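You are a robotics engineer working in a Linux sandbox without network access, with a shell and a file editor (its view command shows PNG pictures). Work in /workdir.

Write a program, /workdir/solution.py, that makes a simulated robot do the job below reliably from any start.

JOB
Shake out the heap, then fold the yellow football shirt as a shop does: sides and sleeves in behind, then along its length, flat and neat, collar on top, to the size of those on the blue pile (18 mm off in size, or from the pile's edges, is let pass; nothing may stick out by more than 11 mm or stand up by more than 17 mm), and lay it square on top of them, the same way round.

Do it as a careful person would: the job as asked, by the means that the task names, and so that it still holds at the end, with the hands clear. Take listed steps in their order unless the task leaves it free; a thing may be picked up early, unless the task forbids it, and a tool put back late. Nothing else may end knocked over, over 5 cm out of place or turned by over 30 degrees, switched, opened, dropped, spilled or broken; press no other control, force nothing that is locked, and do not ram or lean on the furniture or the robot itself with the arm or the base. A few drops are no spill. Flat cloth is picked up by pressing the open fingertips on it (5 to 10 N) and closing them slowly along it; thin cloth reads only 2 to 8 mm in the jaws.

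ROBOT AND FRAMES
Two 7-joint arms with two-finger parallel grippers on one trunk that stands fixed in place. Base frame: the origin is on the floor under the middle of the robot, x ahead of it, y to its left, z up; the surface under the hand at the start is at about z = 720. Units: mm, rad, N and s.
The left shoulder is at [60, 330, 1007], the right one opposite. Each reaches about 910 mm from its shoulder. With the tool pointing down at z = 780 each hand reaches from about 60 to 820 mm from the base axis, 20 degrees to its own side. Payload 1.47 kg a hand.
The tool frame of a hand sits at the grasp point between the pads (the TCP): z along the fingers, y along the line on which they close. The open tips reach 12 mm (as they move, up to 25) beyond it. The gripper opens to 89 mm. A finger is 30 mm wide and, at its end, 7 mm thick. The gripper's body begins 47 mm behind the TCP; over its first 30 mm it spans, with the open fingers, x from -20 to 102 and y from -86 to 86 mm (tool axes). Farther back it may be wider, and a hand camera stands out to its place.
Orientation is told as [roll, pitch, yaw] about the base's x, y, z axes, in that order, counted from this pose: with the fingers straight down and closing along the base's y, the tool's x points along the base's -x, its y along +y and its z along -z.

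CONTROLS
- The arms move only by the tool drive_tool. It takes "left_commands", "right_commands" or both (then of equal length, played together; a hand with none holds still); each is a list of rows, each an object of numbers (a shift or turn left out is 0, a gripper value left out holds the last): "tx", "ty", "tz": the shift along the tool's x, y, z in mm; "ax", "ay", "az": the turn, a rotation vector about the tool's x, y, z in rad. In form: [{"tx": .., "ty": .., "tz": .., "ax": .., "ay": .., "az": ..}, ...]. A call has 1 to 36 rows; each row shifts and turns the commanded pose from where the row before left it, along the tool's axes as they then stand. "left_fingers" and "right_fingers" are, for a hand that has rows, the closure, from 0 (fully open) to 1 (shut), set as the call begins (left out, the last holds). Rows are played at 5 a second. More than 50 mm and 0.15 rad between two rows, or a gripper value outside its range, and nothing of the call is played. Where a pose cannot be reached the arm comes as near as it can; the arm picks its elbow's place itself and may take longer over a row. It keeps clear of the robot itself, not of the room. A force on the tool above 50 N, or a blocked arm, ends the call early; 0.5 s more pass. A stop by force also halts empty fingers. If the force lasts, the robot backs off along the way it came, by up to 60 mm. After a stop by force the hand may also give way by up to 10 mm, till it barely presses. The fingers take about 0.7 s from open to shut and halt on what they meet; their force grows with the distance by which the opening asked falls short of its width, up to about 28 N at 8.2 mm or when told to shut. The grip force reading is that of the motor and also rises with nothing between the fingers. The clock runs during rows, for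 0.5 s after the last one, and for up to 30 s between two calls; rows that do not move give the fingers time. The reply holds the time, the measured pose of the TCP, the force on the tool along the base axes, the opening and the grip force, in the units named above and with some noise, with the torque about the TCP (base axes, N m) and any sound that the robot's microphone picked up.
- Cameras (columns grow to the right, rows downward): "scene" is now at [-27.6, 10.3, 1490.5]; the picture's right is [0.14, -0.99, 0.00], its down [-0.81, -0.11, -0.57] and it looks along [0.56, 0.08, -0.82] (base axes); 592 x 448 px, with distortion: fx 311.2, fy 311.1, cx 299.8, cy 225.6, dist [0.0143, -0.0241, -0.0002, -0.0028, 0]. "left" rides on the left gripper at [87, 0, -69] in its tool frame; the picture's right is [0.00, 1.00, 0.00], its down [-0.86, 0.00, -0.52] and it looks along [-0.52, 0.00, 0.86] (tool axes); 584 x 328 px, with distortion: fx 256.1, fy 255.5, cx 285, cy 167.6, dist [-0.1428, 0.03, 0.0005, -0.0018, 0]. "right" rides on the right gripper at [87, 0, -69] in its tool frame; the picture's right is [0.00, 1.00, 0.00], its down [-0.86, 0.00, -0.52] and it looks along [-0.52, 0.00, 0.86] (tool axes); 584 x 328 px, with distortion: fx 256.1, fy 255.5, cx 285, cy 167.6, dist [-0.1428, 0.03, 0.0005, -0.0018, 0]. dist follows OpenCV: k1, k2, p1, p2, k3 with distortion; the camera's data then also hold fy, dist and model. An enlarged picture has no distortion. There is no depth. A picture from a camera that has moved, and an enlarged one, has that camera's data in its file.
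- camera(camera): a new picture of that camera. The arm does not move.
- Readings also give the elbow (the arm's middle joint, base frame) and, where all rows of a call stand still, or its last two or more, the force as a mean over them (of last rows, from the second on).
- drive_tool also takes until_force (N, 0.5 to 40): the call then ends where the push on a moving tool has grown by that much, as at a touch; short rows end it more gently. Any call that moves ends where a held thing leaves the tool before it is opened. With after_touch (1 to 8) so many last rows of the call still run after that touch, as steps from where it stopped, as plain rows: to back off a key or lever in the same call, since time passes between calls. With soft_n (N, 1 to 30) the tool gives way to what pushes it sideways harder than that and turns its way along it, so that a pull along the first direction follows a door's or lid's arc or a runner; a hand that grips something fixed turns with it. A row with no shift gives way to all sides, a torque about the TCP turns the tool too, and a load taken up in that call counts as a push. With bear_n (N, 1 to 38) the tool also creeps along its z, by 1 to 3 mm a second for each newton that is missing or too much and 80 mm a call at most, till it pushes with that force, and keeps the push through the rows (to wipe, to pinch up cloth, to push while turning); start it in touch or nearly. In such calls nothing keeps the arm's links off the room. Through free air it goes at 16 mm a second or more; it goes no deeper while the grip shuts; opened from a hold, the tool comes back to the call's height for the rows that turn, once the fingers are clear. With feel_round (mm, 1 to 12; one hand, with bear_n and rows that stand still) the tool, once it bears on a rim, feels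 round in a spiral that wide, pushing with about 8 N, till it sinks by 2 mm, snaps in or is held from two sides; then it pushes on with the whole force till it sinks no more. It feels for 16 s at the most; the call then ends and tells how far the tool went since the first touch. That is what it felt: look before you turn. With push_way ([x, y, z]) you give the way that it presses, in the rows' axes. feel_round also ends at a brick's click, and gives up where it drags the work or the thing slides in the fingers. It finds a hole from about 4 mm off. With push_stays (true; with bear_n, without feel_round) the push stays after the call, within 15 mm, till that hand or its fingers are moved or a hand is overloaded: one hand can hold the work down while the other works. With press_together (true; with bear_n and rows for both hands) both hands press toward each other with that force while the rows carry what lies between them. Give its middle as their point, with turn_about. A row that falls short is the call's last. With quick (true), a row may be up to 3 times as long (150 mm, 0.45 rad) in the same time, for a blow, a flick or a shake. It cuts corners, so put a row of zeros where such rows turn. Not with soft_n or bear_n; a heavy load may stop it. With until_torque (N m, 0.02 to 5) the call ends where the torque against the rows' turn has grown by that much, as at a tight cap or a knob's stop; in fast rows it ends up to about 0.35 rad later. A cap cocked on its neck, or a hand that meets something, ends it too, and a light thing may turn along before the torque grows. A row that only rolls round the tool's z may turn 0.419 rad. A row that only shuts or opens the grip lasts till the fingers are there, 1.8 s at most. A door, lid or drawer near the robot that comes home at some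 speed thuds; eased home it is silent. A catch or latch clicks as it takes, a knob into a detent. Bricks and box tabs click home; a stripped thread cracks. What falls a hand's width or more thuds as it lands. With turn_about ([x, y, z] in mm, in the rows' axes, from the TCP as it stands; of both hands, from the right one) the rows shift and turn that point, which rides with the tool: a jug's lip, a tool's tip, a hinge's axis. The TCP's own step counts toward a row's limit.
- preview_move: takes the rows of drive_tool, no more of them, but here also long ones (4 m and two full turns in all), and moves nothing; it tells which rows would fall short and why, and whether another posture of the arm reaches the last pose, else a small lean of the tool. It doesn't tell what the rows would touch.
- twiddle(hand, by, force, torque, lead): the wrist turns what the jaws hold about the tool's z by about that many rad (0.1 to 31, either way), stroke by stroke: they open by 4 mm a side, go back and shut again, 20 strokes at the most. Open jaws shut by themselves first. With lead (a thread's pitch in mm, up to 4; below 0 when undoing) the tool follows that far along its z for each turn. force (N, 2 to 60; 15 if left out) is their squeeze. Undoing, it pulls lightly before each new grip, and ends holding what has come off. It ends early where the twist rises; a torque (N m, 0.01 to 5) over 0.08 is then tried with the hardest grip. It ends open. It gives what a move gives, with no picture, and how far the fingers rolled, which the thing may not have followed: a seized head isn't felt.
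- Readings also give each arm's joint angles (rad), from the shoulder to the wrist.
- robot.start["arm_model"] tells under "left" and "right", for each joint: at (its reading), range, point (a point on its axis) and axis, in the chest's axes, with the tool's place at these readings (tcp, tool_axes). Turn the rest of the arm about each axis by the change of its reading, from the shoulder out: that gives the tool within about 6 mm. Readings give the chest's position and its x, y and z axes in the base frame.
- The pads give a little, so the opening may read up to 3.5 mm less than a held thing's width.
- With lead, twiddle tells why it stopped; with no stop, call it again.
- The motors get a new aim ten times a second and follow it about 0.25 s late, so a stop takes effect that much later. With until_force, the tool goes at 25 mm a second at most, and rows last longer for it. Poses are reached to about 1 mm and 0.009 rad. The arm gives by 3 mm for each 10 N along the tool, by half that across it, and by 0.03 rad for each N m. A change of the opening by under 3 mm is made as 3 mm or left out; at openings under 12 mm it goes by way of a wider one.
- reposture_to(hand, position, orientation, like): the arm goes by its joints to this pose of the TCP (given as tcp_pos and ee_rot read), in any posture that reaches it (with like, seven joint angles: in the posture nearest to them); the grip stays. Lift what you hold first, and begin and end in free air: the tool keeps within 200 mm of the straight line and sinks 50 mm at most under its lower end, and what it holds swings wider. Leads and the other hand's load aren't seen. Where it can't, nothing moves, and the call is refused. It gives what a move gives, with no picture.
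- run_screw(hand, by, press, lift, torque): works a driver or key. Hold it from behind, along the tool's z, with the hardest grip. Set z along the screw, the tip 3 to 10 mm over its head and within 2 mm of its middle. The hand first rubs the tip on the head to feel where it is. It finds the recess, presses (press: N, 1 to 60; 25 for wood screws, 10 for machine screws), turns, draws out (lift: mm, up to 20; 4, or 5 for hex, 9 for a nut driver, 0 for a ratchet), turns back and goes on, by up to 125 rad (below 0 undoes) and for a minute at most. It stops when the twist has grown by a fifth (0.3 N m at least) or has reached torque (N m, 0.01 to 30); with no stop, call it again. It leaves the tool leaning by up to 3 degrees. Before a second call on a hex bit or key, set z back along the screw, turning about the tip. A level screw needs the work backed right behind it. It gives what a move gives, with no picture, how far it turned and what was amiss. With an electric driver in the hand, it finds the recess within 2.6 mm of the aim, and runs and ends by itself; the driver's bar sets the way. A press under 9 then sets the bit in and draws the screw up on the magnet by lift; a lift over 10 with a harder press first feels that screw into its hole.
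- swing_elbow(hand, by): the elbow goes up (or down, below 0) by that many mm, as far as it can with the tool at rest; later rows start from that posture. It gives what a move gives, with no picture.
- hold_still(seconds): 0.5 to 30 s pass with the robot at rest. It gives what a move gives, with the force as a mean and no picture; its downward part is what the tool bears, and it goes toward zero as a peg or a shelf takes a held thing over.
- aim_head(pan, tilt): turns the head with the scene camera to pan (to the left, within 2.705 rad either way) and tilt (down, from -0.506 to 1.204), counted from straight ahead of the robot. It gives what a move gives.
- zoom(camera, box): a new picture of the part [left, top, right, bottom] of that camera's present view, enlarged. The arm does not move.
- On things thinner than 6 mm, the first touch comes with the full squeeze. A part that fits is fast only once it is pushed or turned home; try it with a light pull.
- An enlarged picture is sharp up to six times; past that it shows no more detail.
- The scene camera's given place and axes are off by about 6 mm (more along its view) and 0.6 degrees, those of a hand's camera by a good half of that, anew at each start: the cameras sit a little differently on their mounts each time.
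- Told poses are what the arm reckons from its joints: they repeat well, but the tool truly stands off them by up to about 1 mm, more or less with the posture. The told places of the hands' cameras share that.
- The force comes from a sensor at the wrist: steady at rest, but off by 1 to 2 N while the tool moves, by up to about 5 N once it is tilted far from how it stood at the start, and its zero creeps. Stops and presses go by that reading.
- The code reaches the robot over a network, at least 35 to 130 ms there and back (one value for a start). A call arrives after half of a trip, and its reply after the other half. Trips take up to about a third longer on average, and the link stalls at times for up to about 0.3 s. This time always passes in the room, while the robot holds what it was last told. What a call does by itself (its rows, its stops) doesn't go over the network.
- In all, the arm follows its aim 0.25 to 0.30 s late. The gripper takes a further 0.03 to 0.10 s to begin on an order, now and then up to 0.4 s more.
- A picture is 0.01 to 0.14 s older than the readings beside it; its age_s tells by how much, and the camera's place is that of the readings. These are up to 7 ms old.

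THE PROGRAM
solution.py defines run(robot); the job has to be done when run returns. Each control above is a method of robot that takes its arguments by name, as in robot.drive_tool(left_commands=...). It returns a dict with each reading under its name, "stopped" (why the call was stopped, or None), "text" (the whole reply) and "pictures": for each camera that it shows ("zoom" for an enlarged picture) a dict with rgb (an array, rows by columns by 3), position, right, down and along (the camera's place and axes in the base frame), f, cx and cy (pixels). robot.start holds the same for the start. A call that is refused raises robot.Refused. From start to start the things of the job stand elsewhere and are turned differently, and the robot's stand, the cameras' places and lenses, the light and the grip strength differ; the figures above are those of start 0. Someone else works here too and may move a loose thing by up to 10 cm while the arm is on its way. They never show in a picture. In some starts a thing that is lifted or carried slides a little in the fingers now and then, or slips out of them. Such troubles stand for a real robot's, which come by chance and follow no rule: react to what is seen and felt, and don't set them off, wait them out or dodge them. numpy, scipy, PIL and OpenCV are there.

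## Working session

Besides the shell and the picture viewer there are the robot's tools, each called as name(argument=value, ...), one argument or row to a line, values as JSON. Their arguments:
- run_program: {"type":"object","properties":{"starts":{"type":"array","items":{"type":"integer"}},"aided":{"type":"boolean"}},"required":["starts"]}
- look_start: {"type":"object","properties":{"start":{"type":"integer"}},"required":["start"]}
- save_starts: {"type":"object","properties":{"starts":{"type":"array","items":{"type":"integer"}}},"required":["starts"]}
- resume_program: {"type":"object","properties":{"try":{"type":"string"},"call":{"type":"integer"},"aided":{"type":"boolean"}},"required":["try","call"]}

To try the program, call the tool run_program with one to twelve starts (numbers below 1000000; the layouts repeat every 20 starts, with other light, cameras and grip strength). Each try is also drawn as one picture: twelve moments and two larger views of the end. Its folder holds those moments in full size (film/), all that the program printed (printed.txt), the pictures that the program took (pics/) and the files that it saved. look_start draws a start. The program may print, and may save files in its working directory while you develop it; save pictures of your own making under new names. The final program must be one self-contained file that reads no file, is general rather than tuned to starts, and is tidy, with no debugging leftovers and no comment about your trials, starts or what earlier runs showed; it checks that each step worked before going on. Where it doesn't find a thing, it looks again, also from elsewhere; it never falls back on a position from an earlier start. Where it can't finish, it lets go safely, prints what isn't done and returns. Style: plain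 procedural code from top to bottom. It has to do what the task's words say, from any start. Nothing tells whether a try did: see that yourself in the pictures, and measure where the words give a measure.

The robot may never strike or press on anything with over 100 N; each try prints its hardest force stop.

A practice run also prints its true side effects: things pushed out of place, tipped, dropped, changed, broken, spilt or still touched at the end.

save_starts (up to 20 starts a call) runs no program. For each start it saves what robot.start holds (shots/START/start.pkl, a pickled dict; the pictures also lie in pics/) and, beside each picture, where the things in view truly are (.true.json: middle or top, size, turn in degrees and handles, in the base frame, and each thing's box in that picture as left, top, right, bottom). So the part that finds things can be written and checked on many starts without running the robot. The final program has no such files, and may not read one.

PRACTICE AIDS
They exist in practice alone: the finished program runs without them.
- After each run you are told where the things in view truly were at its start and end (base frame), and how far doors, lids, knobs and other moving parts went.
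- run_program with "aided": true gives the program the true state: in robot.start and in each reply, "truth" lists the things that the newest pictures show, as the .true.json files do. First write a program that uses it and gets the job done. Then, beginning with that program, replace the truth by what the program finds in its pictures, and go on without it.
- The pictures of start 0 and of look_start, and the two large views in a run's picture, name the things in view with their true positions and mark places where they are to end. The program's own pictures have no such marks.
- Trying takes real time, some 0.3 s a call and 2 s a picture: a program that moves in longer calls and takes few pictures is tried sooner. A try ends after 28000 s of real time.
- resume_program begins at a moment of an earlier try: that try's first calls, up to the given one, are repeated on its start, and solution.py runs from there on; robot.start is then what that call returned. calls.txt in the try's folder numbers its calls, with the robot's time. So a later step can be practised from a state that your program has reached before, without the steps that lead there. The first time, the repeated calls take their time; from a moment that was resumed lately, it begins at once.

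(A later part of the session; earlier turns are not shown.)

```bash
cd /workdir/dev; cat d_fold.py; cat dbg.py
```

```text
# ---------------------------------------------------------------- folding

def arc(start, end, height, lift):
    """Points on the way of a corner that is folded over, ending at that height above the table."""
    for angle in np.linspace(0, np.pi, 9)[1:]:
        rise = max(lift * np.linalg.norm(end - start) / 2, 30) * np.sin(angle) + height * angle / np.pi
        yield start + (end - start) * (1 - np.cos(angle)) / 2, TABLE + max(rise, 14)


def fold_side(side):
    """Folds the far (1) or the near (-1) side in, with its sleeve."""
    for extra in (0, 6, -3):
        P = GRID[look(True, TABLE + 5)[0]]
        pose = body_pose(P, heading(np.pi / 2))
        if side > 0:
            at_hem, at_sleeve = 94, 0.8 * neck(pose, P)[0] + 108
        else:
            far = sides(pose, P, [30, 60, 340, 380])[:, 1]
            at_hem, at_sleeve = far[:2].mean() - 185, (far[2:].mean() - 203 + neck(pose, P)[0] - 100) / 2
        tip = local(pose, extreme(P, side * across(pose[1]) + 0.2 * pose[1]))
        edge = sides(pose, P, [15, 20, 25])[:, (side + 1) // 2].mean()
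        log('fold', side, 'tip', tip, 'edge', edge, 'line', at_hem, at_sleeve, 'neck', neck(pose, P))  #DBG
        angle = bearing(pose[1]) - np.pi / 2
        if pinch({"left": (spot(pose, tip[0] - side * (10 + extra), tip[1]), CAMERAS_INWARD["left"] + angle),
                  "right": (spot(pose, edge - side * (9 + extra), 18), CAMERAS_INWARD["right"] + angle)}, 0.7):
            sleeve = arc(tips("left")[:2], spot(pose, 2 * at_sleeve - tip[0] + side * (20 + extra), tip[1] + 2), 20 - 4 * side, 0.8)
            hem = arc(tips("right")[:2], spot(pose, 2 * at_hem - edge + side * (26 + extra), 21), 14, 0.8)
            done = move(*({"left": ([*p, y],), "right": ([*q, z],)} for (p, y), (q, z) in zip(sleeve, hem)), step=25) and holds(HANDS)
            release(HANDS, 0.7)
            return done
    return False


def fold_half():
    """Folds the hem up to just beyond the collar; it comes back under the shoulders when the packet is turned over."""
    for extra in (0, 6, -3):
        P = GRID[look(True, TABLE + 8)[0]]
        pose = body_pose(P, heading(np.pi / 2), 410)
        log('strip', sides(pose, P, np.arange(20, 460, 40)).T, neck(pose, P))  #DBG
        hem = sides(pose, P, [15, 20, 25]).mean(0)
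        width, angle = np.ptp(hem) - 44, bearing(pose[1]) - np.pi
        start = spot(pose, hem.mean(), 13 + extra)
        if pinch(on_table(pair(start, TABLE, width, angle)), 0.6, tilt=-0.1 * pose[1]):
            end = spot(pose, sides(pose, P, [380, 400]).mean(), neck(pose, P)[1] + 6 - extra)
            done = move(*(pair(p, z, width + 6, angle) for p, z in arc(start, end, 26, 0.85)), step=30) and holds(HANDS)
            release(HANDS, 0.6)
            return done
    return False


def on_table(goals):
    return {h: (goal[0][:2], goal[1]) for h, goal in goals.items()}


def lay_on_pile(pile, fussy):
    """Lifts the packet by its fold and lays it on the pile, drawing it toward the robot so that the collar comes up."""
    width = 140
    for extra in (0, 6, -3):
        pose, *size = fit_box(GRID[look(True, TABLE + 14)[0]], heading(np.pi / 2))
        log('packet', pose, size)  #DBG
        if np.abs(np.subtract(size, PILE_SIZE)).max() > (20 if fussy else 60):
            return False
        start, end = bearing(pose[1]) - np.pi, bearing(pile[1])
        fold = spot(pose, 0, 22 + extra - size[1] / 2)
        if pinch(on_table(pair(fold, TABLE, width, start)), 0.42, tilt=-0.1 * pose[1]):
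            break
    else:
        return False

    def over_pile(*points):
        return [pair(spot(pile, 0, v), PILE_TOP + height, width, end) for v, height in points]

    rise = [pair(fold + v * pose[1], z, width, start) for v, z in ((10, 780), (40, 860), (90, 940), (120, 1030))]
    here, there = fold + 120 * pose[1], spot(pile, 0, 132)
    carry = [pair(here + (there - here) * k ** 2, 1030, width, start + (end - start) * k) for k in np.linspace(0, 1, 7)[1:]]
    lower = over_pile((132, 213), (87, 196), (37, 168), (-6, 131), (-40, 86), (-61, 44), (-68, 19))
    for legs in (rise, carry, lower):
        if not (move(*legs, step=28) and holds(HANDS)):
            put_down()
            return False
        if legs is carry: dbg_closeup('hang', [*there, 850], 450, -0.3)  #DBG
    # As the jaws open, the far fingers draw the pinched lip out flat.
    move(*over_pile((-80, 19)), step=5, fingers={h: 0.7 for h in HANDS})
    move(*over_pile((-102, 25), (-108, 85)), step=15)
    for v in (-98, 15):
        move(*over_pile((v, 85), (v, 80), (v, 27)), step=28, fingers={h: 1 for h in HANDS})
        stay(HANDS, 2, bear_n=8)
        move(*over_pile((v, 85)))
    return True


def faults_on_pile(pile):
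    """What is amiss with the shirt on the pile, as seen from above."""
    park()
    pic = look_down(pile[0])
    yellow, blue = colours(pic, top_view(pic, PILE_TOP + 14))
    mask = largest(morph(yellow & ON_TABLE, cv2.MORPH_OPEN, 2))
    if area(mask) < 0.5 * np.prod(PILE_SIZE):
        return ["the shirt doesn't lie on the pile"]
    u, v = local(pile, GRID[mask])
    beyond = np.array([u.max(), -u.min(), v.max(), -v.min()]) - np.repeat(PILE_SIZE, 2) / 2
    bulge = np.abs(sides(pile, GRID[mask], range(-90, 70, 10)))
    strays = np.abs(local(pile, GRID[morph(blue & ON_TABLE, cv2.MORPH_OPEN, 4)])).T - np.divide(PILE_SIZE, 2)
    log('on pile', beyond, 'bulge', bulge.max(0) - np.median(bulge, 0), 'strays', strays.max(initial=-99))  #DBG
    checks = {"its edges aren't those of the pile": np.abs(beyond).max() > 17 or strays.max(initial=0) > 25,
              "it isn't of the pile's size": np.abs(beyond[::2] + beyond[1::2]).max() > 18,
              "a part of it sticks out": (bulge.max(0) - np.median(bulge, 0)).max() > 12,
              "its collar isn't on top": area(blue & morph(hull(mask), cv2.MORPH_ERODE, 35)) > 200}
    return [fault for fault, found in checks.items() if found]


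def run(robot):
    S.update(robot=robot, last=robot.start, aim={})
    dbg_begin()  #DBG
    for attempt in range(4):
        try:
            faults = ["the shirt isn't shaken out, folded or laid on the pile"]
            if not shake_out():
                break
            faults = ["the shirt isn't folded or laid on the pile"]
            if not (fold_side(1) and fold_side(-1) and fold_half()):
                continue
            park()
            pile = find_pile()
            if pile is None:
                faults = ["the blue pile wasn't found, so the folded shirt lies on the table"]
                break
            faults = ["the shirt isn't laid on the pile"]
            if lay_on_pile(pile, attempt < 3):
                faults = faults_on_pile(pile)
                log('faults', faults); dbg_end(pile)  #DBG
                if S.get('once'): break  #DBG
                if not faults:
                    break
        except robot.Refused as why:
            print("A move was refused:", why)
            put_down()
    park()
    print("Not done: " + "; ".join(faults) if faults else "The shirt lies folded on the pile.")
import time, json, pickle
from PIL import Image
T0 = time.time()
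LOG = open('log.txt', 'w')
def log(*a):
    import re
    with np.printoptions(precision=2, suppress=True, linewidth=200):
        s = ' '.join(str(x) for x in a).replace('np.float64', '').replace('array', '')
    print(re.sub(r'(\.\d\d\d)\d+', r'\1', s), file=LOG, flush=True)
def dbg_call(name, args, r):
    S['n'] = S.get('n', 0) + 1
    if 'left_tcp_pos' not in r:
        log('  #%d' % S['n'], name, args)
    else:
        a = {k: (len(v) if 'commands' in k else v) for k, v in args.items()}
        log('  #%d t=%.1f r=%.0f' % (S['n'], r['time'], time.time() - T0), name, a, 'STOP ' + r['stopped'][:150] if r['stopped'] else '')
        for h in HANDS:
            if h + '_commands' in args or args.get('hand') == h:
                log('       ', h[0], r[h + '_tcp_pos'], r[h + '_ee_rot'], 'F', r[h + '_ft_force'], 'o', r[h + '_opening'], 'q', r[h + '_joint angles'], 'e', r[h + '_elbow'])
        extra = [l for l in r['text'].split('\n') if not l.startswith(('time', 'left_', 'right_', 'chest', 'head', 'stops so', 'left joints', 'right joints', 'taken', 'stopped'))]
        if extra: log('        TEXT', S['n'], extra)
        if 'out of reach' in r['text'] or 'blocked' in (r['stopped'] or ''): S['bad'] = S.get('bad', 0) + 1
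        if S.get('bad', 0) > 8: raise RuntimeError('too many')
        if r['time'] - S.setdefault('t0', r['time']) > S.get('limit', 1e9): raise RuntimeError('time')
    if name in ('camera', 'zoom'):
        S.pop('truth', None)
        for t in r.get('truth', []) or []:
            if 'yellow' in t['name']:
                S['truth'] = t
                log('        truth', t['own_corners'], 'neck', t['neck'], 'open', t['lies_open'], 'top', t['top_z'])
            elif 'blue' in t['name'] and t['centre'][2] > 745: S['blue'] = t
def dbg_begin():
    S['variant'] = int(abs(S['last'].get('left_tcp_pos', [0])[0])) % 2
    if 'left_tcp_pos' not in S['last']: call('hold_still', seconds=0.5)
X1, X0, Y1, Y0 = 820, 150, 660, -240
def dbg_px(p): return (int(round(Y1 - p[1])), int(round(X1 - p[0])))
def dbg_look(pic, z, mask):
    S['k'] = S.get('k', 0) + 1
    X, Y = np.meshgrid(np.arange(X1, X0, -1.0), np.arange(Y1, Y0, -1.0), indexing='ij')
    uv = project(pic, np.dstack([X, Y, np.full_like(X, z)])).astype(np.float32)
    im = cv2.remap(pic['rgb'], uv[..., 0], uv[..., 1], cv2.INTER_CUBIC)
    im = np.clip(im * (190.0 / max(20, np.median(im[100:600].max(2)))), 0, 255).astype(np.uint8)
    Image.fromarray(top_view(pic, z).astype(np.uint8)).save('v%02d.png' % S['k'])
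    np.savez_compressed('k%02d.npz' % S['k'], mask=mask)
    for x in range(200, X1, 100):
        cv2.putText(im, str(x), (2, X1 - x + 4), 0, 0.4, (255, 0, 0), 1)
        for y in range(-200, Y1, 100):
            cv2.drawMarker(im, dbg_px((x, y)), (255, 0, 0), cv2.MARKER_CROSS, 5, 1); cv2.putText(im, str(y), (Y1 - y - 10, X1 - X0 - 3), 0, 0.4, (255, 0, 0), 1)
    for p in GRID[mask & ~ndimage.binary_erosion(mask)][::3]: cv2.circle(im, dbg_px(p), 0, (0, 160, 0), -1)
    if 'truth' in S:
        for nm, p in zip('hhssn', S['truth']['own_corners'] + [S['truth']['neck']]):
            cv2.circle(im, dbg_px(p), 3, (0, 255, 255), -1); cv2.putText(im, nm, dbg_px(p), 0, 0.9, (0, 255, 255), 2)
    S['im'] = im
    Image.fromarray(im).save('m%02d.png' % S['k'])
    log('look', S['k'], 'call', S['n'], 't', S['last']['time'])
def dbg_mark(pts):
    if 'im' not in S: return
    for p in pts: cv2.drawMarker(S['im'], dbg_px(p), (255, 0, 255), cv2.MARKER_TILTED_CROSS, 16, 2)
    Image.fromarray(S['im']).save('m%02d.png' % S['k'])
def dbg_closeup(tag, target, size, pan=None, cam='scene'):
    if pan is not None: call('aim_head', pan=pan, tilt=0.9)
    pic = call('camera', camera=cam)['pictures'][cam]
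    u, v = project(pic, np.array(target, float)); d = (np.array(target) - pic['position']) @ pic['along']
    H, W = pic['rgb'].shape[:2]
    w = min(size * pic['f'] / d / 2, W / 2); hh = w * H / W
    u = np.clip(u, w, W - w); v = np.clip(v, hh, H - hh)
    z = call('zoom', camera=cam, box=[int(u - w), int(v - hh), int(u + w), int(v + hh)])['pictures']['zoom']
    Image.fromarray(z['rgb']).save('c_%s.png' % tag)
    return z
def dbg_end(pile):
    c = pile[0]; pics = []
    pics.append(dbg_closeup('top', [*c, 780], 560, None, 'right'))
    for d in ((0, 70), (50, -50)):
        look_down(c + d)
        pics.append(dbg_closeup('top2', [*c, 780], 560, None, 'right'))
    pickle.dump((pile, S.get('blue'), S.get('truth'), pics), open('end%s.pkl' % S.get('tag', ''), 'wb'))
```

```bash
cd /workdir/dev; ls ../runs | tail -30; cat pulls.py; cat show.sh; cat sheet.py; cat judge.py; python3 pulls.py 045
```

```text
040_start13
040_start14
040_start17
040_start3
040_start4
040_start5
040_start9
041_start13
041_start14
041_start15
041_start17
041_start3
041_start5
041_start6
041_start9
042_start0
043_start0
044_start0
045_start20
045_start22
045_start25
045_start26
045_start27
045_start29
045_start30
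045_start33
045_start35
045_start37
045_start38
045_start39
import re,glob,sys
for f in sorted(glob.glob('/workdir/runs/'+sys.argv[1]+'*/log.txt')):
    L=[l for l in open(f) if re.match(r'(look|crosswise|shut|MISSED|taut|fold)',l)]
    for i,l in enumerate(L):
        if l.startswith('crosswise') and i+2<len(L) and L[i+1].startswith('shut') and not L[i+2].startswith('taut'):
            n=re.findall(r'-?\d+\.?\d*',L[i+1]); 
            if len(n)<8: continue
            n=list(map(float,n))
            if abs(n[2]-n[5])>260: continue
            nxt=[x for x in L[i+2:i+5] if x.startswith('crosswise')]
            g=lambda x: re.search(r'\[ *(-?[\d.]+) +([\d.]+) *\] misfit ([\d.]+)',x).groups()
            hem=lambda x: re.findall(r"-?[\d.]+",x)[1:3]
            print(f.split('/')[-2],L[i-1].split()[1],'neck',g(l)[:2],'open',n[:2],'z',n[4],n[7],'y',n[3],n[6],'MISS' if L[i+2].startswith('MISSED') else '', '->',(g(nxt[0])[1:],hem(nxt[0])[1]) if nxt else '')
#!/bin/bash
for r in "$@"; do for R in /workdir/runs/$r*; do echo "== $R"; grep -hE "^[^ ]|^ \[|TEXT|STOP${T:+|truth}" $R/log.txt | uniq | cut -c1-${W:-200}; tail -n 3 $R/printed.txt; done; done
import sys,glob
from PIL import Image, ImageDraw
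def sheet(files,out,cols=3,w=592,h=448):
    rows=(len(files)+cols-1)//cols
    W=Image.new('RGB',(w*cols,h*rows))
    for i,f in enumerate(files):
        im=Image.open(f).convert('RGB'); k=min(w/im.width,h/im.height)
        im=im.resize((int(im.width*k),int(im.height*k)),Image.LANCZOS)
        ImageDraw.Draw(im).text((3,3),'/'.join(f.split('/')[-3:]).replace('pics/','').replace('runs/',''),fill=(255,0,0))
        W.paste(im,((i%cols)*w,(i//cols)*h))
    W.save(out)
if __name__=='__main__':
    cols=int(sys.argv[1]); w=int(sys.argv[2]); h=int(sys.argv[3])
    sheet(sys.argv[4:],'/tmp/s.png',cols,w,h)
"""Height map and footprint of the packet on the pile, from the pictures in end.pkl."""
import sys, glob, pickle
exec(open('/workdir/dev/a_motion.py').read()); exec(open('/workdir/dev/b_vision.py').read())
from PIL import Image
def judge(f):
    d = f.replace('/end', '').replace('.pkl', '')
    pile, blue, truth, pics = pickle.load(open(f, 'rb'))
    if blue is not None:
        yaw = np.radians(blue['yaw']); a = heading((yaw + np.pi / 2 + np.pi / 2) % np.pi - np.pi / 2)
        tp = (np.array(blue['centre'][:2]), a)
    else: tp = pile
    V, U = np.meshgrid(np.arange(170, -170, -1.0), np.arange(-160, 160, 1.0), indexing='ij')
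    XY = pile[0] + U[..., None] * across(pile[1]) + V[..., None] * pile[1]
    zs = np.arange(745, 836, 1.5); score = []; views = []
    def yellow(v): return (v[..., 2] < 0.26 * (v[..., 0] + v[..., 1])) & (v[..., 0] > 12)
    for z in zs:
        ims = [sample(p, np.dstack([XY, np.full(U.shape, z)])) for p in pics]
        hp = []
        for im in ims:
            g = np.log(im[..., :2].sum(-1) + 8); g = g - cv2.GaussianBlur(g, (0, 0), 3.0)
            hp.append(g / np.sqrt(cv2.GaussianBlur(g * g, (0, 0), 4) + 1e-6))
        score.append(cv2.GaussianBlur(sum(hp[i] * hp[j] for i in range(len(hp)) for j in range(i)), (0, 0), 5))
        views.append(ims)
    k = np.argmax(score, 0); H = ndimage.median_filter(zs[k], 7)
    # footprint: what is yellow in every view at some height between the pile's top and the packet's
    foot = np.zeros(U.shape, bool)
    for z, ims in zip(zs, views):
        if 765 <= z <= 782: foot |= np.all([yellow(im) | (im.sum(-1) == 0) for im in ims], 0) & yellow(ims[0])
    foot = largest(ndimage.binary_opening(foot, iterations=2))
    inner = ndimage.binary_erosion(foot, iterations=9)
    if inner.sum() < 5000: print(d, 'no packet'); return np.zeros((340, 640, 3), np.uint8)
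    core = ndimage.binary_erosion(foot, iterations=14)
    idx = ndimage.distance_transform_edt(~core, return_distances=False, return_indices=True)
    He = np.maximum(cv2.GaussianBlur(H[tuple(idx)], (0, 0), 6) - 10, 763)
    ims = [sample(p, np.dstack([XY, He])) for p in pics]
    foot = largest(ndimage.binary_opening(np.all([yellow(im) | (im.sum(-1) == 0) for im in ims], 0) & yellow(ims[0]), iterations=2))
    inner = ndimage.binary_erosion(foot, iterations=7)
    u, v = U[foot], V[foot]
    med = np.median(H[inner]); top = np.percentile(H[inner], 99.7)
    L = np.array([(U[i][foot[i]].min(), U[i][foot[i]].max()) for i in range(len(U)) if foot[i].any() and abs(V[i, 0]) < 90])
    E = np.array([(V[:, j][foot[:, j]].min(), V[:, j][foot[:, j]].max()) for j in range(U.shape[1]) if foot[:, j].any() and abs(U[0, j]) < 85])
    (c, a), w, l = fit_box(np.column_stack([v, -u]), heading(0))
    off = local(tp, pile[0]); 
    text = ['%s  %.0f x %.0f  turn %.1f' % (d.split('/')[-1], np.ptp(u) + 1, np.ptp(v) + 1, np.degrees(bearing(a))),
            'L %+.0f R %+.0f near %+.0f far %+.0f' % (-u.min() - 107.5, u.max() - 107.5, -v.min() - 122, v.max() - 122),
            'out L %.0f R %.0f n %.0f  z med %.0f top %.0f%s' % (np.median(L[:, 0]) - u.min(), u.max() - np.median(L[:, 1]), np.median(E[:, 0]) - v.min(), med, top, ' true %.0f' % truth['top_z'] if truth else ''),
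            'pile est off u %.0f v %.0f %.1f' % (*off, np.degrees(bearing(pile[1]) - bearing(tp[1])))]
    print(' | '.join(text))
    im = ims[0]; im = np.clip(im * 200 / np.percentile(im[..., 0], 90), 0, 255).astype(np.uint8).copy()
    hm = cv2.applyColorMap(np.clip((H - 765) * 5, 0, 255).astype(np.uint8), cv2.COLORMAP_JET)[..., ::-1].copy(); hm[~foot] = 0
    for q in (im, hm): cv2.rectangle(q, (160 - 107, 170 - 122), (160 + 107, 170 + 122), (255, 255, 255) if q is hm else (0, 0, 255), 1)
    out = np.hstack([im, hm])
    cv2.putText(out, text[0], (3, 14), 0, 0.5, (255, 0, 0), 1); cv2.putText(out, text[1], (325, 14), 0, 0.5, (255, 255, 255), 1); cv2.putText(out, text[2], (325, 334), 0, 0.42, (255, 255, 255), 1)
    return out
outs = [judge(f) for a in sys.argv[1:] for f in sorted(glob.glob('/workdir/runs/' + a + '*/end*.pkl'))]
while len(outs) % 3 and len(outs) > 3: outs.append(outs[0] * 0)
Image.fromarray(np.vstack([np.hstack(outs[i:i + 3]) for i in range(0, len(outs), 3)])).save('/tmp/s.png')
045_start20 9 neck ('0.5', '326.83') open [2.2, 5.2] z 721.9 722.53 y 265.85 270.5  -> (('465.66', '10.0'), '-8.58')
045_start25 10 neck ('33.38', '290.85') open [2.7, 5.7] z 724.7 725.51 y 245.9 226.2  -> (('321.11', '78.102'), '131.39')
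045_start25 15 neck ('32.81', '309.06') open [2.4, 4.9] z 721.7 724.6 y 258.35 234.71  -> (('338.43', '69.426'), '111.53')
045_start25 22 neck ('29.5', '303.65') open [0.0, 7.6] z 721.3 725.31 y 255.0 237.12 MISS -> (('299.15', '90.354'), '-21.26')
045_start25 23 neck ('31.89', '299.15') open [2.4, 5.7] z 722.2 726.41 y 252.07 228.42  -> (('318.73', '78.102'), '144.03')
045_start26 7 neck ('-1.06', '323.65') open [2.4, 5.9] z 724.3 724.53 y 261.78 266.9  -> (('467.56', '12.165'), '-9.41')
045_start27 11 neck ('39.36', '306.37') open [4.8, 6.4] z 721.6 724.61 y 263.03 230.86  -> (('341.01', '70.767'), '111.08')
045_start27 14 neck ('19.53', '301.97') open [0.0, 6.0] z 720.9 724.81 y 257.08 226.92 MISS -> (('300.88', '89.822'), '-28.56')
045_start27 15 neck ('31.96', '300.88') open [0.0, 6.9] z 723.8 725.1 y 244.6 219.88 MISS -> (('301.27', '88.022'), '-27.93')
045_start27 16 neck ('29.87', '301.27') open [0.0, 6.0] z 722.6 725.01 y 253.38 222.07 MISS -> (('303.75', '86.764'), '-28.29')
045_start27 19 neck ('30.78', '291.69') open [6.4, 6.0] z 725.3 724.8 y 242.8 229.0  -> (('301.47', '88.566'), '145.46')
045_start29 13 neck ('0.49', '324.55') open [0.0, 1.9] z 721.2 723.12 y 270.87 255.57 MISS -> (('319.69', '79.699'), '-22.36')
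045_start29 18 neck ('-5.11', '328.58') open [0.0, 5.3] z 723.2 720.72 y 262.23 274.15 MISS -> (('320.6', '76.550'), '-12.55')
045_start29 19 neck ('-9.48', '320.6') open [0.0, 4.9] z 723.6 722.03 y 257.22 269.68 MISS -> (('318.74', '77.201'), '-12.55')
045_start29 20 neck ('-9.39', '318.74') open [2.3, 3.4] z 721.7 721.12 y 266.05 274.13  -> (('463.48', '13.416'), '1.49')
045_start30 7 neck ('8.55', '345.5') open [3.1, 0.0] z 723.5 724.12 y 259.28 258.52 MISS -> (('338.93', '66.272'), '-39.98')
045_start30 8 neck ('0.52', '338.93') open [2.9, 0.0] z 723.8 724.11 y 248.1 260.74 MISS -> (('341.74', '65.115'), '-42.77')
045_start30 9 neck ('0.48', '341.74') open [7.2, 5.3] z 724.0 721.11 y 248.49 274.56  -> (('463.54', '12.649'), '-26.59')
045_start33 5 neck ('-6.56', '294.37') open [4.8, 6.5] z 725.2 721.83 y 247.12 256.4  -> (('444.26', '16.0'), '-0.54')
045_start33 8 neck ('13.33', '322.65') open [1.9, 7.2] z 722.6 725.33 y 263.75 256.73  -> (('332.74', '73.348'), '120.86')
045_start33 13 neck ('5.56', '334.05') open [0.0, 6.8] z 721.3 724.12 y 267.69 266.73 MISS -> (('324.01', '74.242'), '-23.56')
045_start33 14 neck ('2.11', '324.01') open [0.0, 6.8] z 722.5 724.72 y 258.64 261.94 MISS -> (('324.03', '74.108'), '-24.47')
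045_start33 15 neck ('1.33', '324.03') open [6.5, 3.6] z 722.4 723.93 y 257.89 264.68  -> (('470.45', '12.806'), '-13.4')
045_start35 7 neck ('0.21', '321.94') open [5.1, 6.4] z 722.6 724.52 y 258.76 254.41  -> (('457.75', '16.970'), '-2.64')
045_start35 10 neck ('-2.18', '319.84') open [5.1, 6.1] z 725.0 725.11 y 239.8 248.94  -> (('466.9', '12.649'), '-27.76')
045_start37 9 neck ('4.22', '339.65') open [2.2, 4.4] z 721.5 725.03 y 262.7 256.63  -> (('462.6', '17.888'), '-36.39')
045_start37 14 neck ('1.64', '327.95') open [0.0, 3.7] z 723.6 724.92 y 261.8 260.81 MISS -> (('316.76', '78.0'), '-22.45')
045_start37 15 neck ('-2.93', '316.76') open [1.9, 7.0] z 724.6 725.22 y 256.65 249.95  -> (('335.67', '68.264'), '120.8')
045_start38 9 neck ('36.26', '305.') open [4.5, 7.5] z 722.1 724.91 y 260.55 231.45  -> (('336.93', '72.801'), '117.94')
045_start38 14 neck ('-7.15', '305.72') open [4.5, 4.5] z 725.8 725.53 y 238.45 237.83  -> (('318.96', '78.638'), '123.41')
045_start38 19 neck ('22.38', '320.51') open [5.7, 3.6] z 721.9 724.93 y 258.65 249.43  -> (('470.96', '10.770'), '-20.64')
045_start39 9 neck ('28.31', '306.61') open [2.9, 4.8] z 722.8 727.31 y 264.72 252.92  -> (('308.37', '84.899'), '151.48')
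045_start39 12 neck ('25.05', '294.99') open [2.4, 7.2] z 723.9 725.11 y 256.0 232.57  -> (('317.86', '82.219'), '147.59')
045_start39 17 neck ('0.46', '327.09') open [2.4, 0.0] z 722.3 723.42 y 265.77 265.73 MISS -> (('318.63', '78.102'), '-14.39')
045_start39 18 neck ('16.27', '318.63') open [5.3, 4.8] z 724.6 724.72 y 253.1 259.52  -> (('467.5', '12.0'), '7.74')
```

```bash
cd /workdir/runs; for d in 045*; do echo "== $d"; grep -E '^(look|state|taut|crosswise|MISSED|PUT|fold|packet|faults|on pile|REFUSED)' $d/log.txt | cut -c1-170 | awk '/^look/{printf "%s | ", $0; next} /^state/{printf "%s %s\n", $2, $6; next} {print "     " $0}' | head -40; done 2>/dev/null | head -220
```

```text
== 045_start20
look 1 call 4 t 7.0 | heap 352.0
look 2 call 18 t 31.1 | lifted 584.0
look 3 call 32 t 60.3 | drawn 0.0
     taut 524.870 4.4
look 4 call 53 t 96.5 | away 0.0
     taut 553.563 5.0
look 5 call 75 t 138.7 | crosswise 2148.0
     crosswise 0 (([478.56, -19.59]), ([0.05, 1.  ])) [339.57 339.57 339.57 337.57 337.57 337.57 337.57] [-12.73 306.47] misfit 85.440 [(2884.0), (4556.0)]
     taut 564 0.8
look 6 call 96 t 173.3 | away 2008.0
     taut 546 5.9
look 7 call 118 t 216.4 | crosswise 0.0
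     crosswise 0 (([495.68, -24.96]), ([-0.19,  0.98])) [345.   348.11 348.11 354.   356.34 354.   419.49] [  0.31 325.4 ] misfit 79.120 [(7188.0), (1720.0)]
     taut 564 1.4
look 8 call 141 t 251.7 | away 0.0
     taut 558 4.799
look 9 call 163 t 294.2 | crosswise 0.0
     crosswise 0 (([474.05, -20.54]), ([0.02, 1.  ])) [333.14 339.09 339.14 339.18 339.18 341.18 341.18] [  0.5  326.83] misfit 72.249 [(3656.0), (3944.0)]
look 10 call 176 t 322.1 | crosswise 0.0
     crosswise 0 (([474.11,  -8.58]), ([0.04, 1.  ])) [337.21 341.36 341.44 343.29 343.44 343.44 345.28] [-11.21 465.66] misfit 10.0 [(6480.0), (6236.0)]
look 11 call 180 t 325.4 |      fold 1 tip ((259.158), (368.615)) edge 158.816 line 94 98.053 neck [-12.43 465.35]
look 12 call 193 t 348.6 |      fold -1 tip ((-218.644), (354.439)) edge -141.803 line -49.296 -59.097 neck [ 38.78 463.21]
look 13 call 206 t 371.4 |      MISSED [0.0, 5.2]
look 14 call 217 t 388.9 |      MISSED [0.0, 5.5]
look 15 call 228 t 407.6 |      MISSED [0.0, 3.3]
look 16 call 239 t 430.9 | heap 0.0
look 17 call 253 t 453.2 | lifted 764.0
look 18 call 267 t 478.4 | drawn 0.0
     taut 564 3.800
look 19 call 288 t 514.1 | away 0.0
look 20 call 302 t 543.1 | drawn 0.0
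     taut 557.085 4.5
look 21 call 324 t 581.6 | away 0.0
look 22 call 338 t 607.9 | drawn 256.0
     taut 549.686 5.3
look 23 call 358 t 642.9 | away 0.0
look 24 call 372 t 665.3 | drawn 0.0
     taut 564 1.7
look 25 call 393 t 700.1 | away 0.0
     taut 550 4.7
== 045_start22
look 1 call 4 t 7.2 | heap 212.0
look 2 call 18 t 33.3 | lifted 116.0
look 3 call 32 t 56.6 | drawn 0.0
     taut 564 3.400
look 4 call 56 t 94.9 | away 452.0
look 5 call 70 t 125.4 | drawn 0.0
     taut 552.894 4.3
look 6 call 92 t 166.0 | away 204.0
     taut 550 5.399
look 7 call 113 t 211.0 | crosswise 0.0
     crosswise 1 (([481.76, -40.96]), ([0.25, 0.97])) [327.92 337.15 340.57 342.51 344.94 452.6  427.86] [  9.43 308.06] misfit 84.0 [(1236.0), (7292.0)]
     taut 564 2.5
look 8 call 135 t 246.6 | away 0.0
     taut 538 4.0
look 9 call 156 t 291.4 | crosswise 0.0
     crosswise 1 (([489.82, -28.86]), ([-0.16,  0.99])) [336.04 342.28 344.25 345.26 348.2  348.2  447.18] [ -1.36 299.97] misfit 86.648 [(7756.0), (1712.0)]
     taut 564 1.199
look 10 call 179 t 330.3 | away 0.0
     taut 550 5.600
look 11 call 200 t 373.1 | crosswise 0.0
     crosswise 1 (([479.  , -28.64]), ([0.14, 0.99])) [338.7  342.67 342.67 342.67 342.67 348.88 445.35] [-25.53 281.44] misfit 99.317 [(2584.0), (4900.0)]
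     taut 564 1.4
look 12 call 224 t 414.0 | away 0.0
     taut 550 4.5
look 13 call 245 t 458.1 | crosswise 0.0
     crosswise 1 (([508.55, -28.87]), ([-0.24,  0.97])) [338.61 354.12 348.29 348.29 352.18 460.36 424.96] [ -0.73 289.3 ] misfit 93.145 [(6264.0), (1660.0)]
     taut 564 1.500
look 14 call 268 t 495.1 | away 0.0
     taut 550 5.899
look 15 call 289 t 536.8 | crosswise 0.0
     crosswise 1 (([490.24, -16.3 ]), ([0., 1.])) [333.01 337.01 337.01 341.01 341.01 343.01 401.  ] [ -9.57 268.44] misfit 102.0 [(3052.0), (4488.0)]
     taut 564 1.499
look 16 call 313 t 578.1 | away 0.0
     taut 550 5.2
look 17 call 334 t 621.5 | crosswise 0.0
     crosswise 1 (([480.69, -23.4 ]), ([-0.09,  1.  ])) [340.88 338.89 342.87 342.87 344.68 344.86 421.28] [ 39.42 290.03] misfit 95.015 [(7420.0), (2176.0)]
     taut 564 2.1
look 18 call 357 t 660.6 | away 0.0
     taut 550 4.600
look 19 call 378 t 701.2 | crosswise 0.0
== 045_start25
look 1 call 4 t 6.8 | heap 0.0
look 2 call 18 t 31.7 | lifted 0.0
look 3 call 32 t 54.1 | drawn 1388.0
look 4 call 46 t 77.7 | drawn 292.0
     taut 469.864 4.7
look 5 call 69 t 110.0 | away 372.0
look 6 call 83 t 135.1 | drawn 1868.0
     taut 564 1.2
look 7 call 105 t 168.5 | away 1952.0
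     taut 550 5.800
look 8 call 126 t 211.1 | crosswise 0.0
     crosswise 1 (([494.51, -32.86]), ([-0.23,  0.97])) [302.76 331.39 342.94 342.49 346.84 412.8  443.38] [ -0.83 313.15] misfit 82.873 [(7192.0), (1684.0)]
     taut 564 3.2
look 9 call 150 t 248.1 | away 0.0
     taut 550 4.1
look 10 call 171 t 290.4 | crosswise 0.0
     crosswise 1 (([462.37, -23.47]), ([-0.03,  1.  ])) [321.26 333.26 337.25 341.25 341.25 343.25 343.25] [ 33.38 290.85] misfit 94.762 [(8308.0), (2444.0)]
look 11 call 184 t 313.8 | crosswise 0.0
     crosswise 1 (([449.24, 131.39]), ([0.08, 1.  ])) [336.17 342.15 348.3  354.28 353.94 352.28 350.62] [ 36.91 321.11] misfit 78.102 [(9280.0), (1580.0)]
     MISSED [33.5, 34.0]
look 12 call 191 t 326.4 | crosswise 0.0
     crosswise 1 (([446.17, 132.68]), ([0.16, 0.99])) [328.82 335.71 345.91 347.55 346.9  346.23 345.91] [ 15.84 322.44] misfit 75.286 [(7144.0), (2636.0)]
     MISSED [34.3, 34.0]
look 13 call 198 t 338.4 | crosswise 0.0
     crosswise 1 (([446.37, 132.64]), ([0.16, 0.99])) [328.82 335.71 345.58 346.23 345.91 345.91 345.91] [ 15.83 322.29] misfit 75.286 [(7152.0), (2620.0)]
     taut 564 1.799
look 14 call 220 t 378.6 | away 0.0
     taut 550 4.6
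look 15 call 241 t 419.9 | crosswise 0.0
     crosswise 1 (([461.38, -28.25]), ([-0.01,  1.  ])) [337.08 339.08 341.08 343.08 345.08 345.08 345.08] [ 32.81 309.06] misfit 84.593 [(9216.0), (2584.0)]
look 16 call 254 t 443.3 | crosswise 0.0
     crosswise 1 (([447.68, 111.53]), ([0.11, 0.99])) [345.1  352.84 355.26 354.83 354.83 354.83 355.04] [ 30.9  338.43] misfit 69.426 [(9684.0), (1872.0)]
     MISSED [34.0, 34.0]
look 17 call 261 t 456.9 | crosswise 0.0
     crosswise 1 (([447.3 , 111.57]), ([0.11, 0.99])) [347.09 351.51 355.48 354.83 353.49 354.83 355.04] [ 35.6  339.54] misfit 69.426 [(9596.0), (1896.0)]
     MISSED [33.5, 34.0]
look 18 call 268 t 469.3 | crosswise 0.0
     crosswise 1 (([447.33, 111.79]), ([0.11, 0.99])) [347.09 351.73 355.26 354.82 353.28 354.82 355.04] [ 32.48 338.59] misfit 69.570 [(9604.0), (1908.0)]
     taut 564 2.4
look 19 call 289 t 507.4 | away 0.0
== 045_start26
look 1 call 4 t 7.3 | heap 0.0
look 2 call 18 t 39.1 | lifted 0.0
look 3 call 32 t 65.2 | drawn 0.0
     taut 564 1.499
look 4 call 54 t 104.2 | away 0.0
     taut 536.783 4.6
look 5 call 75 t 149.8 | crosswise 0.0
     crosswise 0 (([473.41, -12.5 ]), ([-0.,  1.])) [335. 337. 339. 339. 339. 339. 339.] [-15.38 279.58] misfit 96.767 [(3592.0), (3848.0)]
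     taut 564 3.300
look 6 call 98 t 190.1 | away 0.0
     taut 550 6.0
look 7 call 119 t 234.2 | crosswise 0.0
     crosswise 0 (([478.89, -22.51]), ([0., 1.])) [327.02 329.02 333.02 335.02 339.01 339.02 337.02] [ -1.06 323.65] misfit 73.756 [(3432.0), (4380.0)]
look 8 call 132 t 260.5 | crosswise 0.0
     crosswise 0 (([472.83,  -9.41]), ([0.04, 1.  ])) [329.46 331.38 335.37 335.45 335.45 339.45 339.45] [-10.81 467.56] misfit 12.165 [(5380.0), (5864.0)]
look 9 call 136 t 264.1 |      fold 1 tip ((252.040), (367.196)) edge 145.144 line 94 99.579 neck [-10.53 467.08]
look 10 call 149 t 292.9 |      fold -1 tip ((-213.529), (355.142)) edge -127.723 line -56.702 -60.737 neck [ 41.45 464.3 ]
look 11 call 162 t 322.0 | look 12 call 180 t 356.8 |      packet (([488.52, 387.11]), ([0.04, 1.  ])) [(197.928), (256.470)]
     on pile [ 0.71 -3.71 -2.5  15.27] bulge [1.86 3.56] strays -9.728
     faults []
== 045_start27
look 1 call 4 t 6.8 | heap 0.0
look 2 call 18 t 35.9 | lifted 0.0
look 3 call 32 t 60.6 | drawn 1756.0
     taut 471.611 4.600
look 4 call 53 t 97.7 | away 2236.0
look 5 call 67 t 123.6 | drawn 716.0
     taut 564 4.2
look 6 call 89 t 159.7 | away 1264.0
     taut 546.363 5.5
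look 7 call 111 t 197.7 | crosswise 2352.0
     crosswise 1 (([428.45, -36.93]), ([0.17, 0.99])) [313.36 344.28 346.59 344.61 344.61 346.92 346.25] [ 12.33 298.66] misfit 90.354 [(6588.0), (3100.0)]
     taut 564 2.6
look 8 call 134 t 235.1 | away 2068.0
     taut 538 5.0
look 9 call 155 t 271.1 | crosswise 0.0
     crosswise 1 (([495.19, -41.08]), ([-0.2 ,  0.98])) [315.18 331.65 346.57 348.92 350.88 350.49 444.62] [ -2.29 318.66] misfit 80.622 [(6852.0), (1752.0)]
     taut 564 2.100
look 10 call 179 t 308.4 | away 0.0
     taut 550 5.0
look 11 call 200 t 349.2 | crosswise 0.0
     crosswise 1 (([469. , -28.6]), ([-0.09,  1.  ])) [338.89 340.88 342.69 344.87 344.87 346.86 346.86] [ 39.36 306.37] misfit 88.022 [(8224.0), (2196.0)]
look 12 call 213 t 377.0 | crosswise 0.0
     crosswise 1 (([418.42, 111.08]), ([0.36, 0.93])) [328.23 334.14 339.   341.19 344.18 344.18 344.91] [-15.22 341.01] misfit 70.767 [(4756.0), (3924.0)]
     taut 564 3.1
look 13 call 235 t 410.6 | away 0.0
     taut 558 5.1
look 14 call 257 t 450.4 | crosswise 0.0
     crosswise 1 (([468.37, -30.7 ]), ([-0.12,  0.99])) [333.65 341.83 346.04 347.79 348.03 346.04 346.04] [ 19.53 301.97] misfit 88.362 [(8452.0), (2112.0)]
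     MISSED [0.0, 6.0]
look 15 call 268 t 473.5 | crosswise 0.0
     crosswise 1 (([456.32, -28.56]), ([-0.03,  1.  ])) [335.35 343.35 347.34 349.34 349.34 349.34 349.34] [ 31.96 300.88] misfit 89.822 [(8324.0), (2516.0)]
     MISSED [0.0, 6.9]
look 16 call 279 t 496.5 | crosswise 0.0
     crosswise 1 (([457.79, -27.93]), ([-0.03,  1.  ])) [335.28 343.27 347.27 347.27 349.27 349.27 349.27] [ 29.87 301.27] misfit 88.022 [(8124.0), (2532.0)]
     MISSED [0.0, 6.0]
look 17 call 290 t 516.1 | crosswise 0.0
     crosswise 1 (([457.8 , -28.29]), ([-0.03,  1.  ])) [333.2  343.2  347.2  347.2  349.25 349.25 349.25] [ 28.05 303.75] misfit 86.764 [(7912.0), (2544.0)]
     taut 564 2.0
look 18 call 313 t 556.5 | away 0.0
     taut 550 4.300
== 045_start29
look 1 call 4 t 7.6 | heap 0.0
     MISSED [0.0]
look 2 call 15 t 24.8 | heap 0.0
look 3 call 29 t 55.6 | lifted 436.0
look 4 call 43 t 82.7 | drawn 896.0
     taut 564 3.6
look 5 call 66 t 126.3 | away 0.0
     MISSED [33.4, 33.8]
look 6 call 73 t 140.5 | away 0.0
     MISSED [33.4, 33.8]
look 7 call 80 t 153.9 | away 0.0
     MISSED [33.4, 33.4]
look 8 call 87 t 166.8 | away 0.0
look 9 call 101 t 192.9 | drawn 1188.0
     taut 564 1.300
look 10 call 122 t 231.2 | away 0.0
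     taut 558 4.300
look 11 call 144 t 278.3 | crosswise 2208.0
     crosswise 0 (([492.77, -31.77]), ([0.03, 1.  ])) [337.27 335.27 337.27 337.27 341.27 341.27 341.15] [  2.11 302.55] misfit 84.970 [(3464.0), (3048.0)]
     taut 564 2.0
look 12 call 166 t 317.6 | away 2052.0
     taut 558 5.7
look 13 call 188 t 361.1 | crosswise 0.0
     crosswise 0 (([488.95, -24.64]), ([-0.13,  0.99])) [342.11 344.36 346.6  346.6  346.6  346.6  348.32] [  0.49 324.55] misfit 80.324 [(6028.0), (2112.0)]
     MISSED [0.0, 1.9]
look 14 call 199 t 380.9 | crosswise 0.0
     crosswise 0 (([488.03, -22.36]), ([-0.15,  0.99])) [348.91 351.8  355.14 353.78 355.75 353.47 382.06] [ -3.28 319.69] misfit 79.699 [(6836.0), (1856.0)]
     taut 564 1.299
look 15 call 221 t 419.5 | away 0.0
     taut 558 5.800
look 16 call 243 t 460.5 | crosswise 0.0
     crosswise 0 (([494.16,  -7.  ]), ([-0.26,  0.97])) [346.4  350.78 351.8  353.73 453.19 442.39 412.36] [ -3.09 285.04] misfit 94.339 [(7076.0), (1412.0)]
     taut 564 1.199
look 17 call 266 t 498.7 | away 0.0
```

```bash
cd /workdir/dev; R=../runs; python3 sheet.py 3 600 447 $R/045_start20/m09.png $R/045_start20/m10.png $R/045_start20/m07.png $R/045_start25/m10.png $R/045_start25/m11.png $R/045_start26/m05.png $R/045_start30/m07.png $R/045_start38/m09.png $R/045_start38/m14.png
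```

```text
(no output)
```

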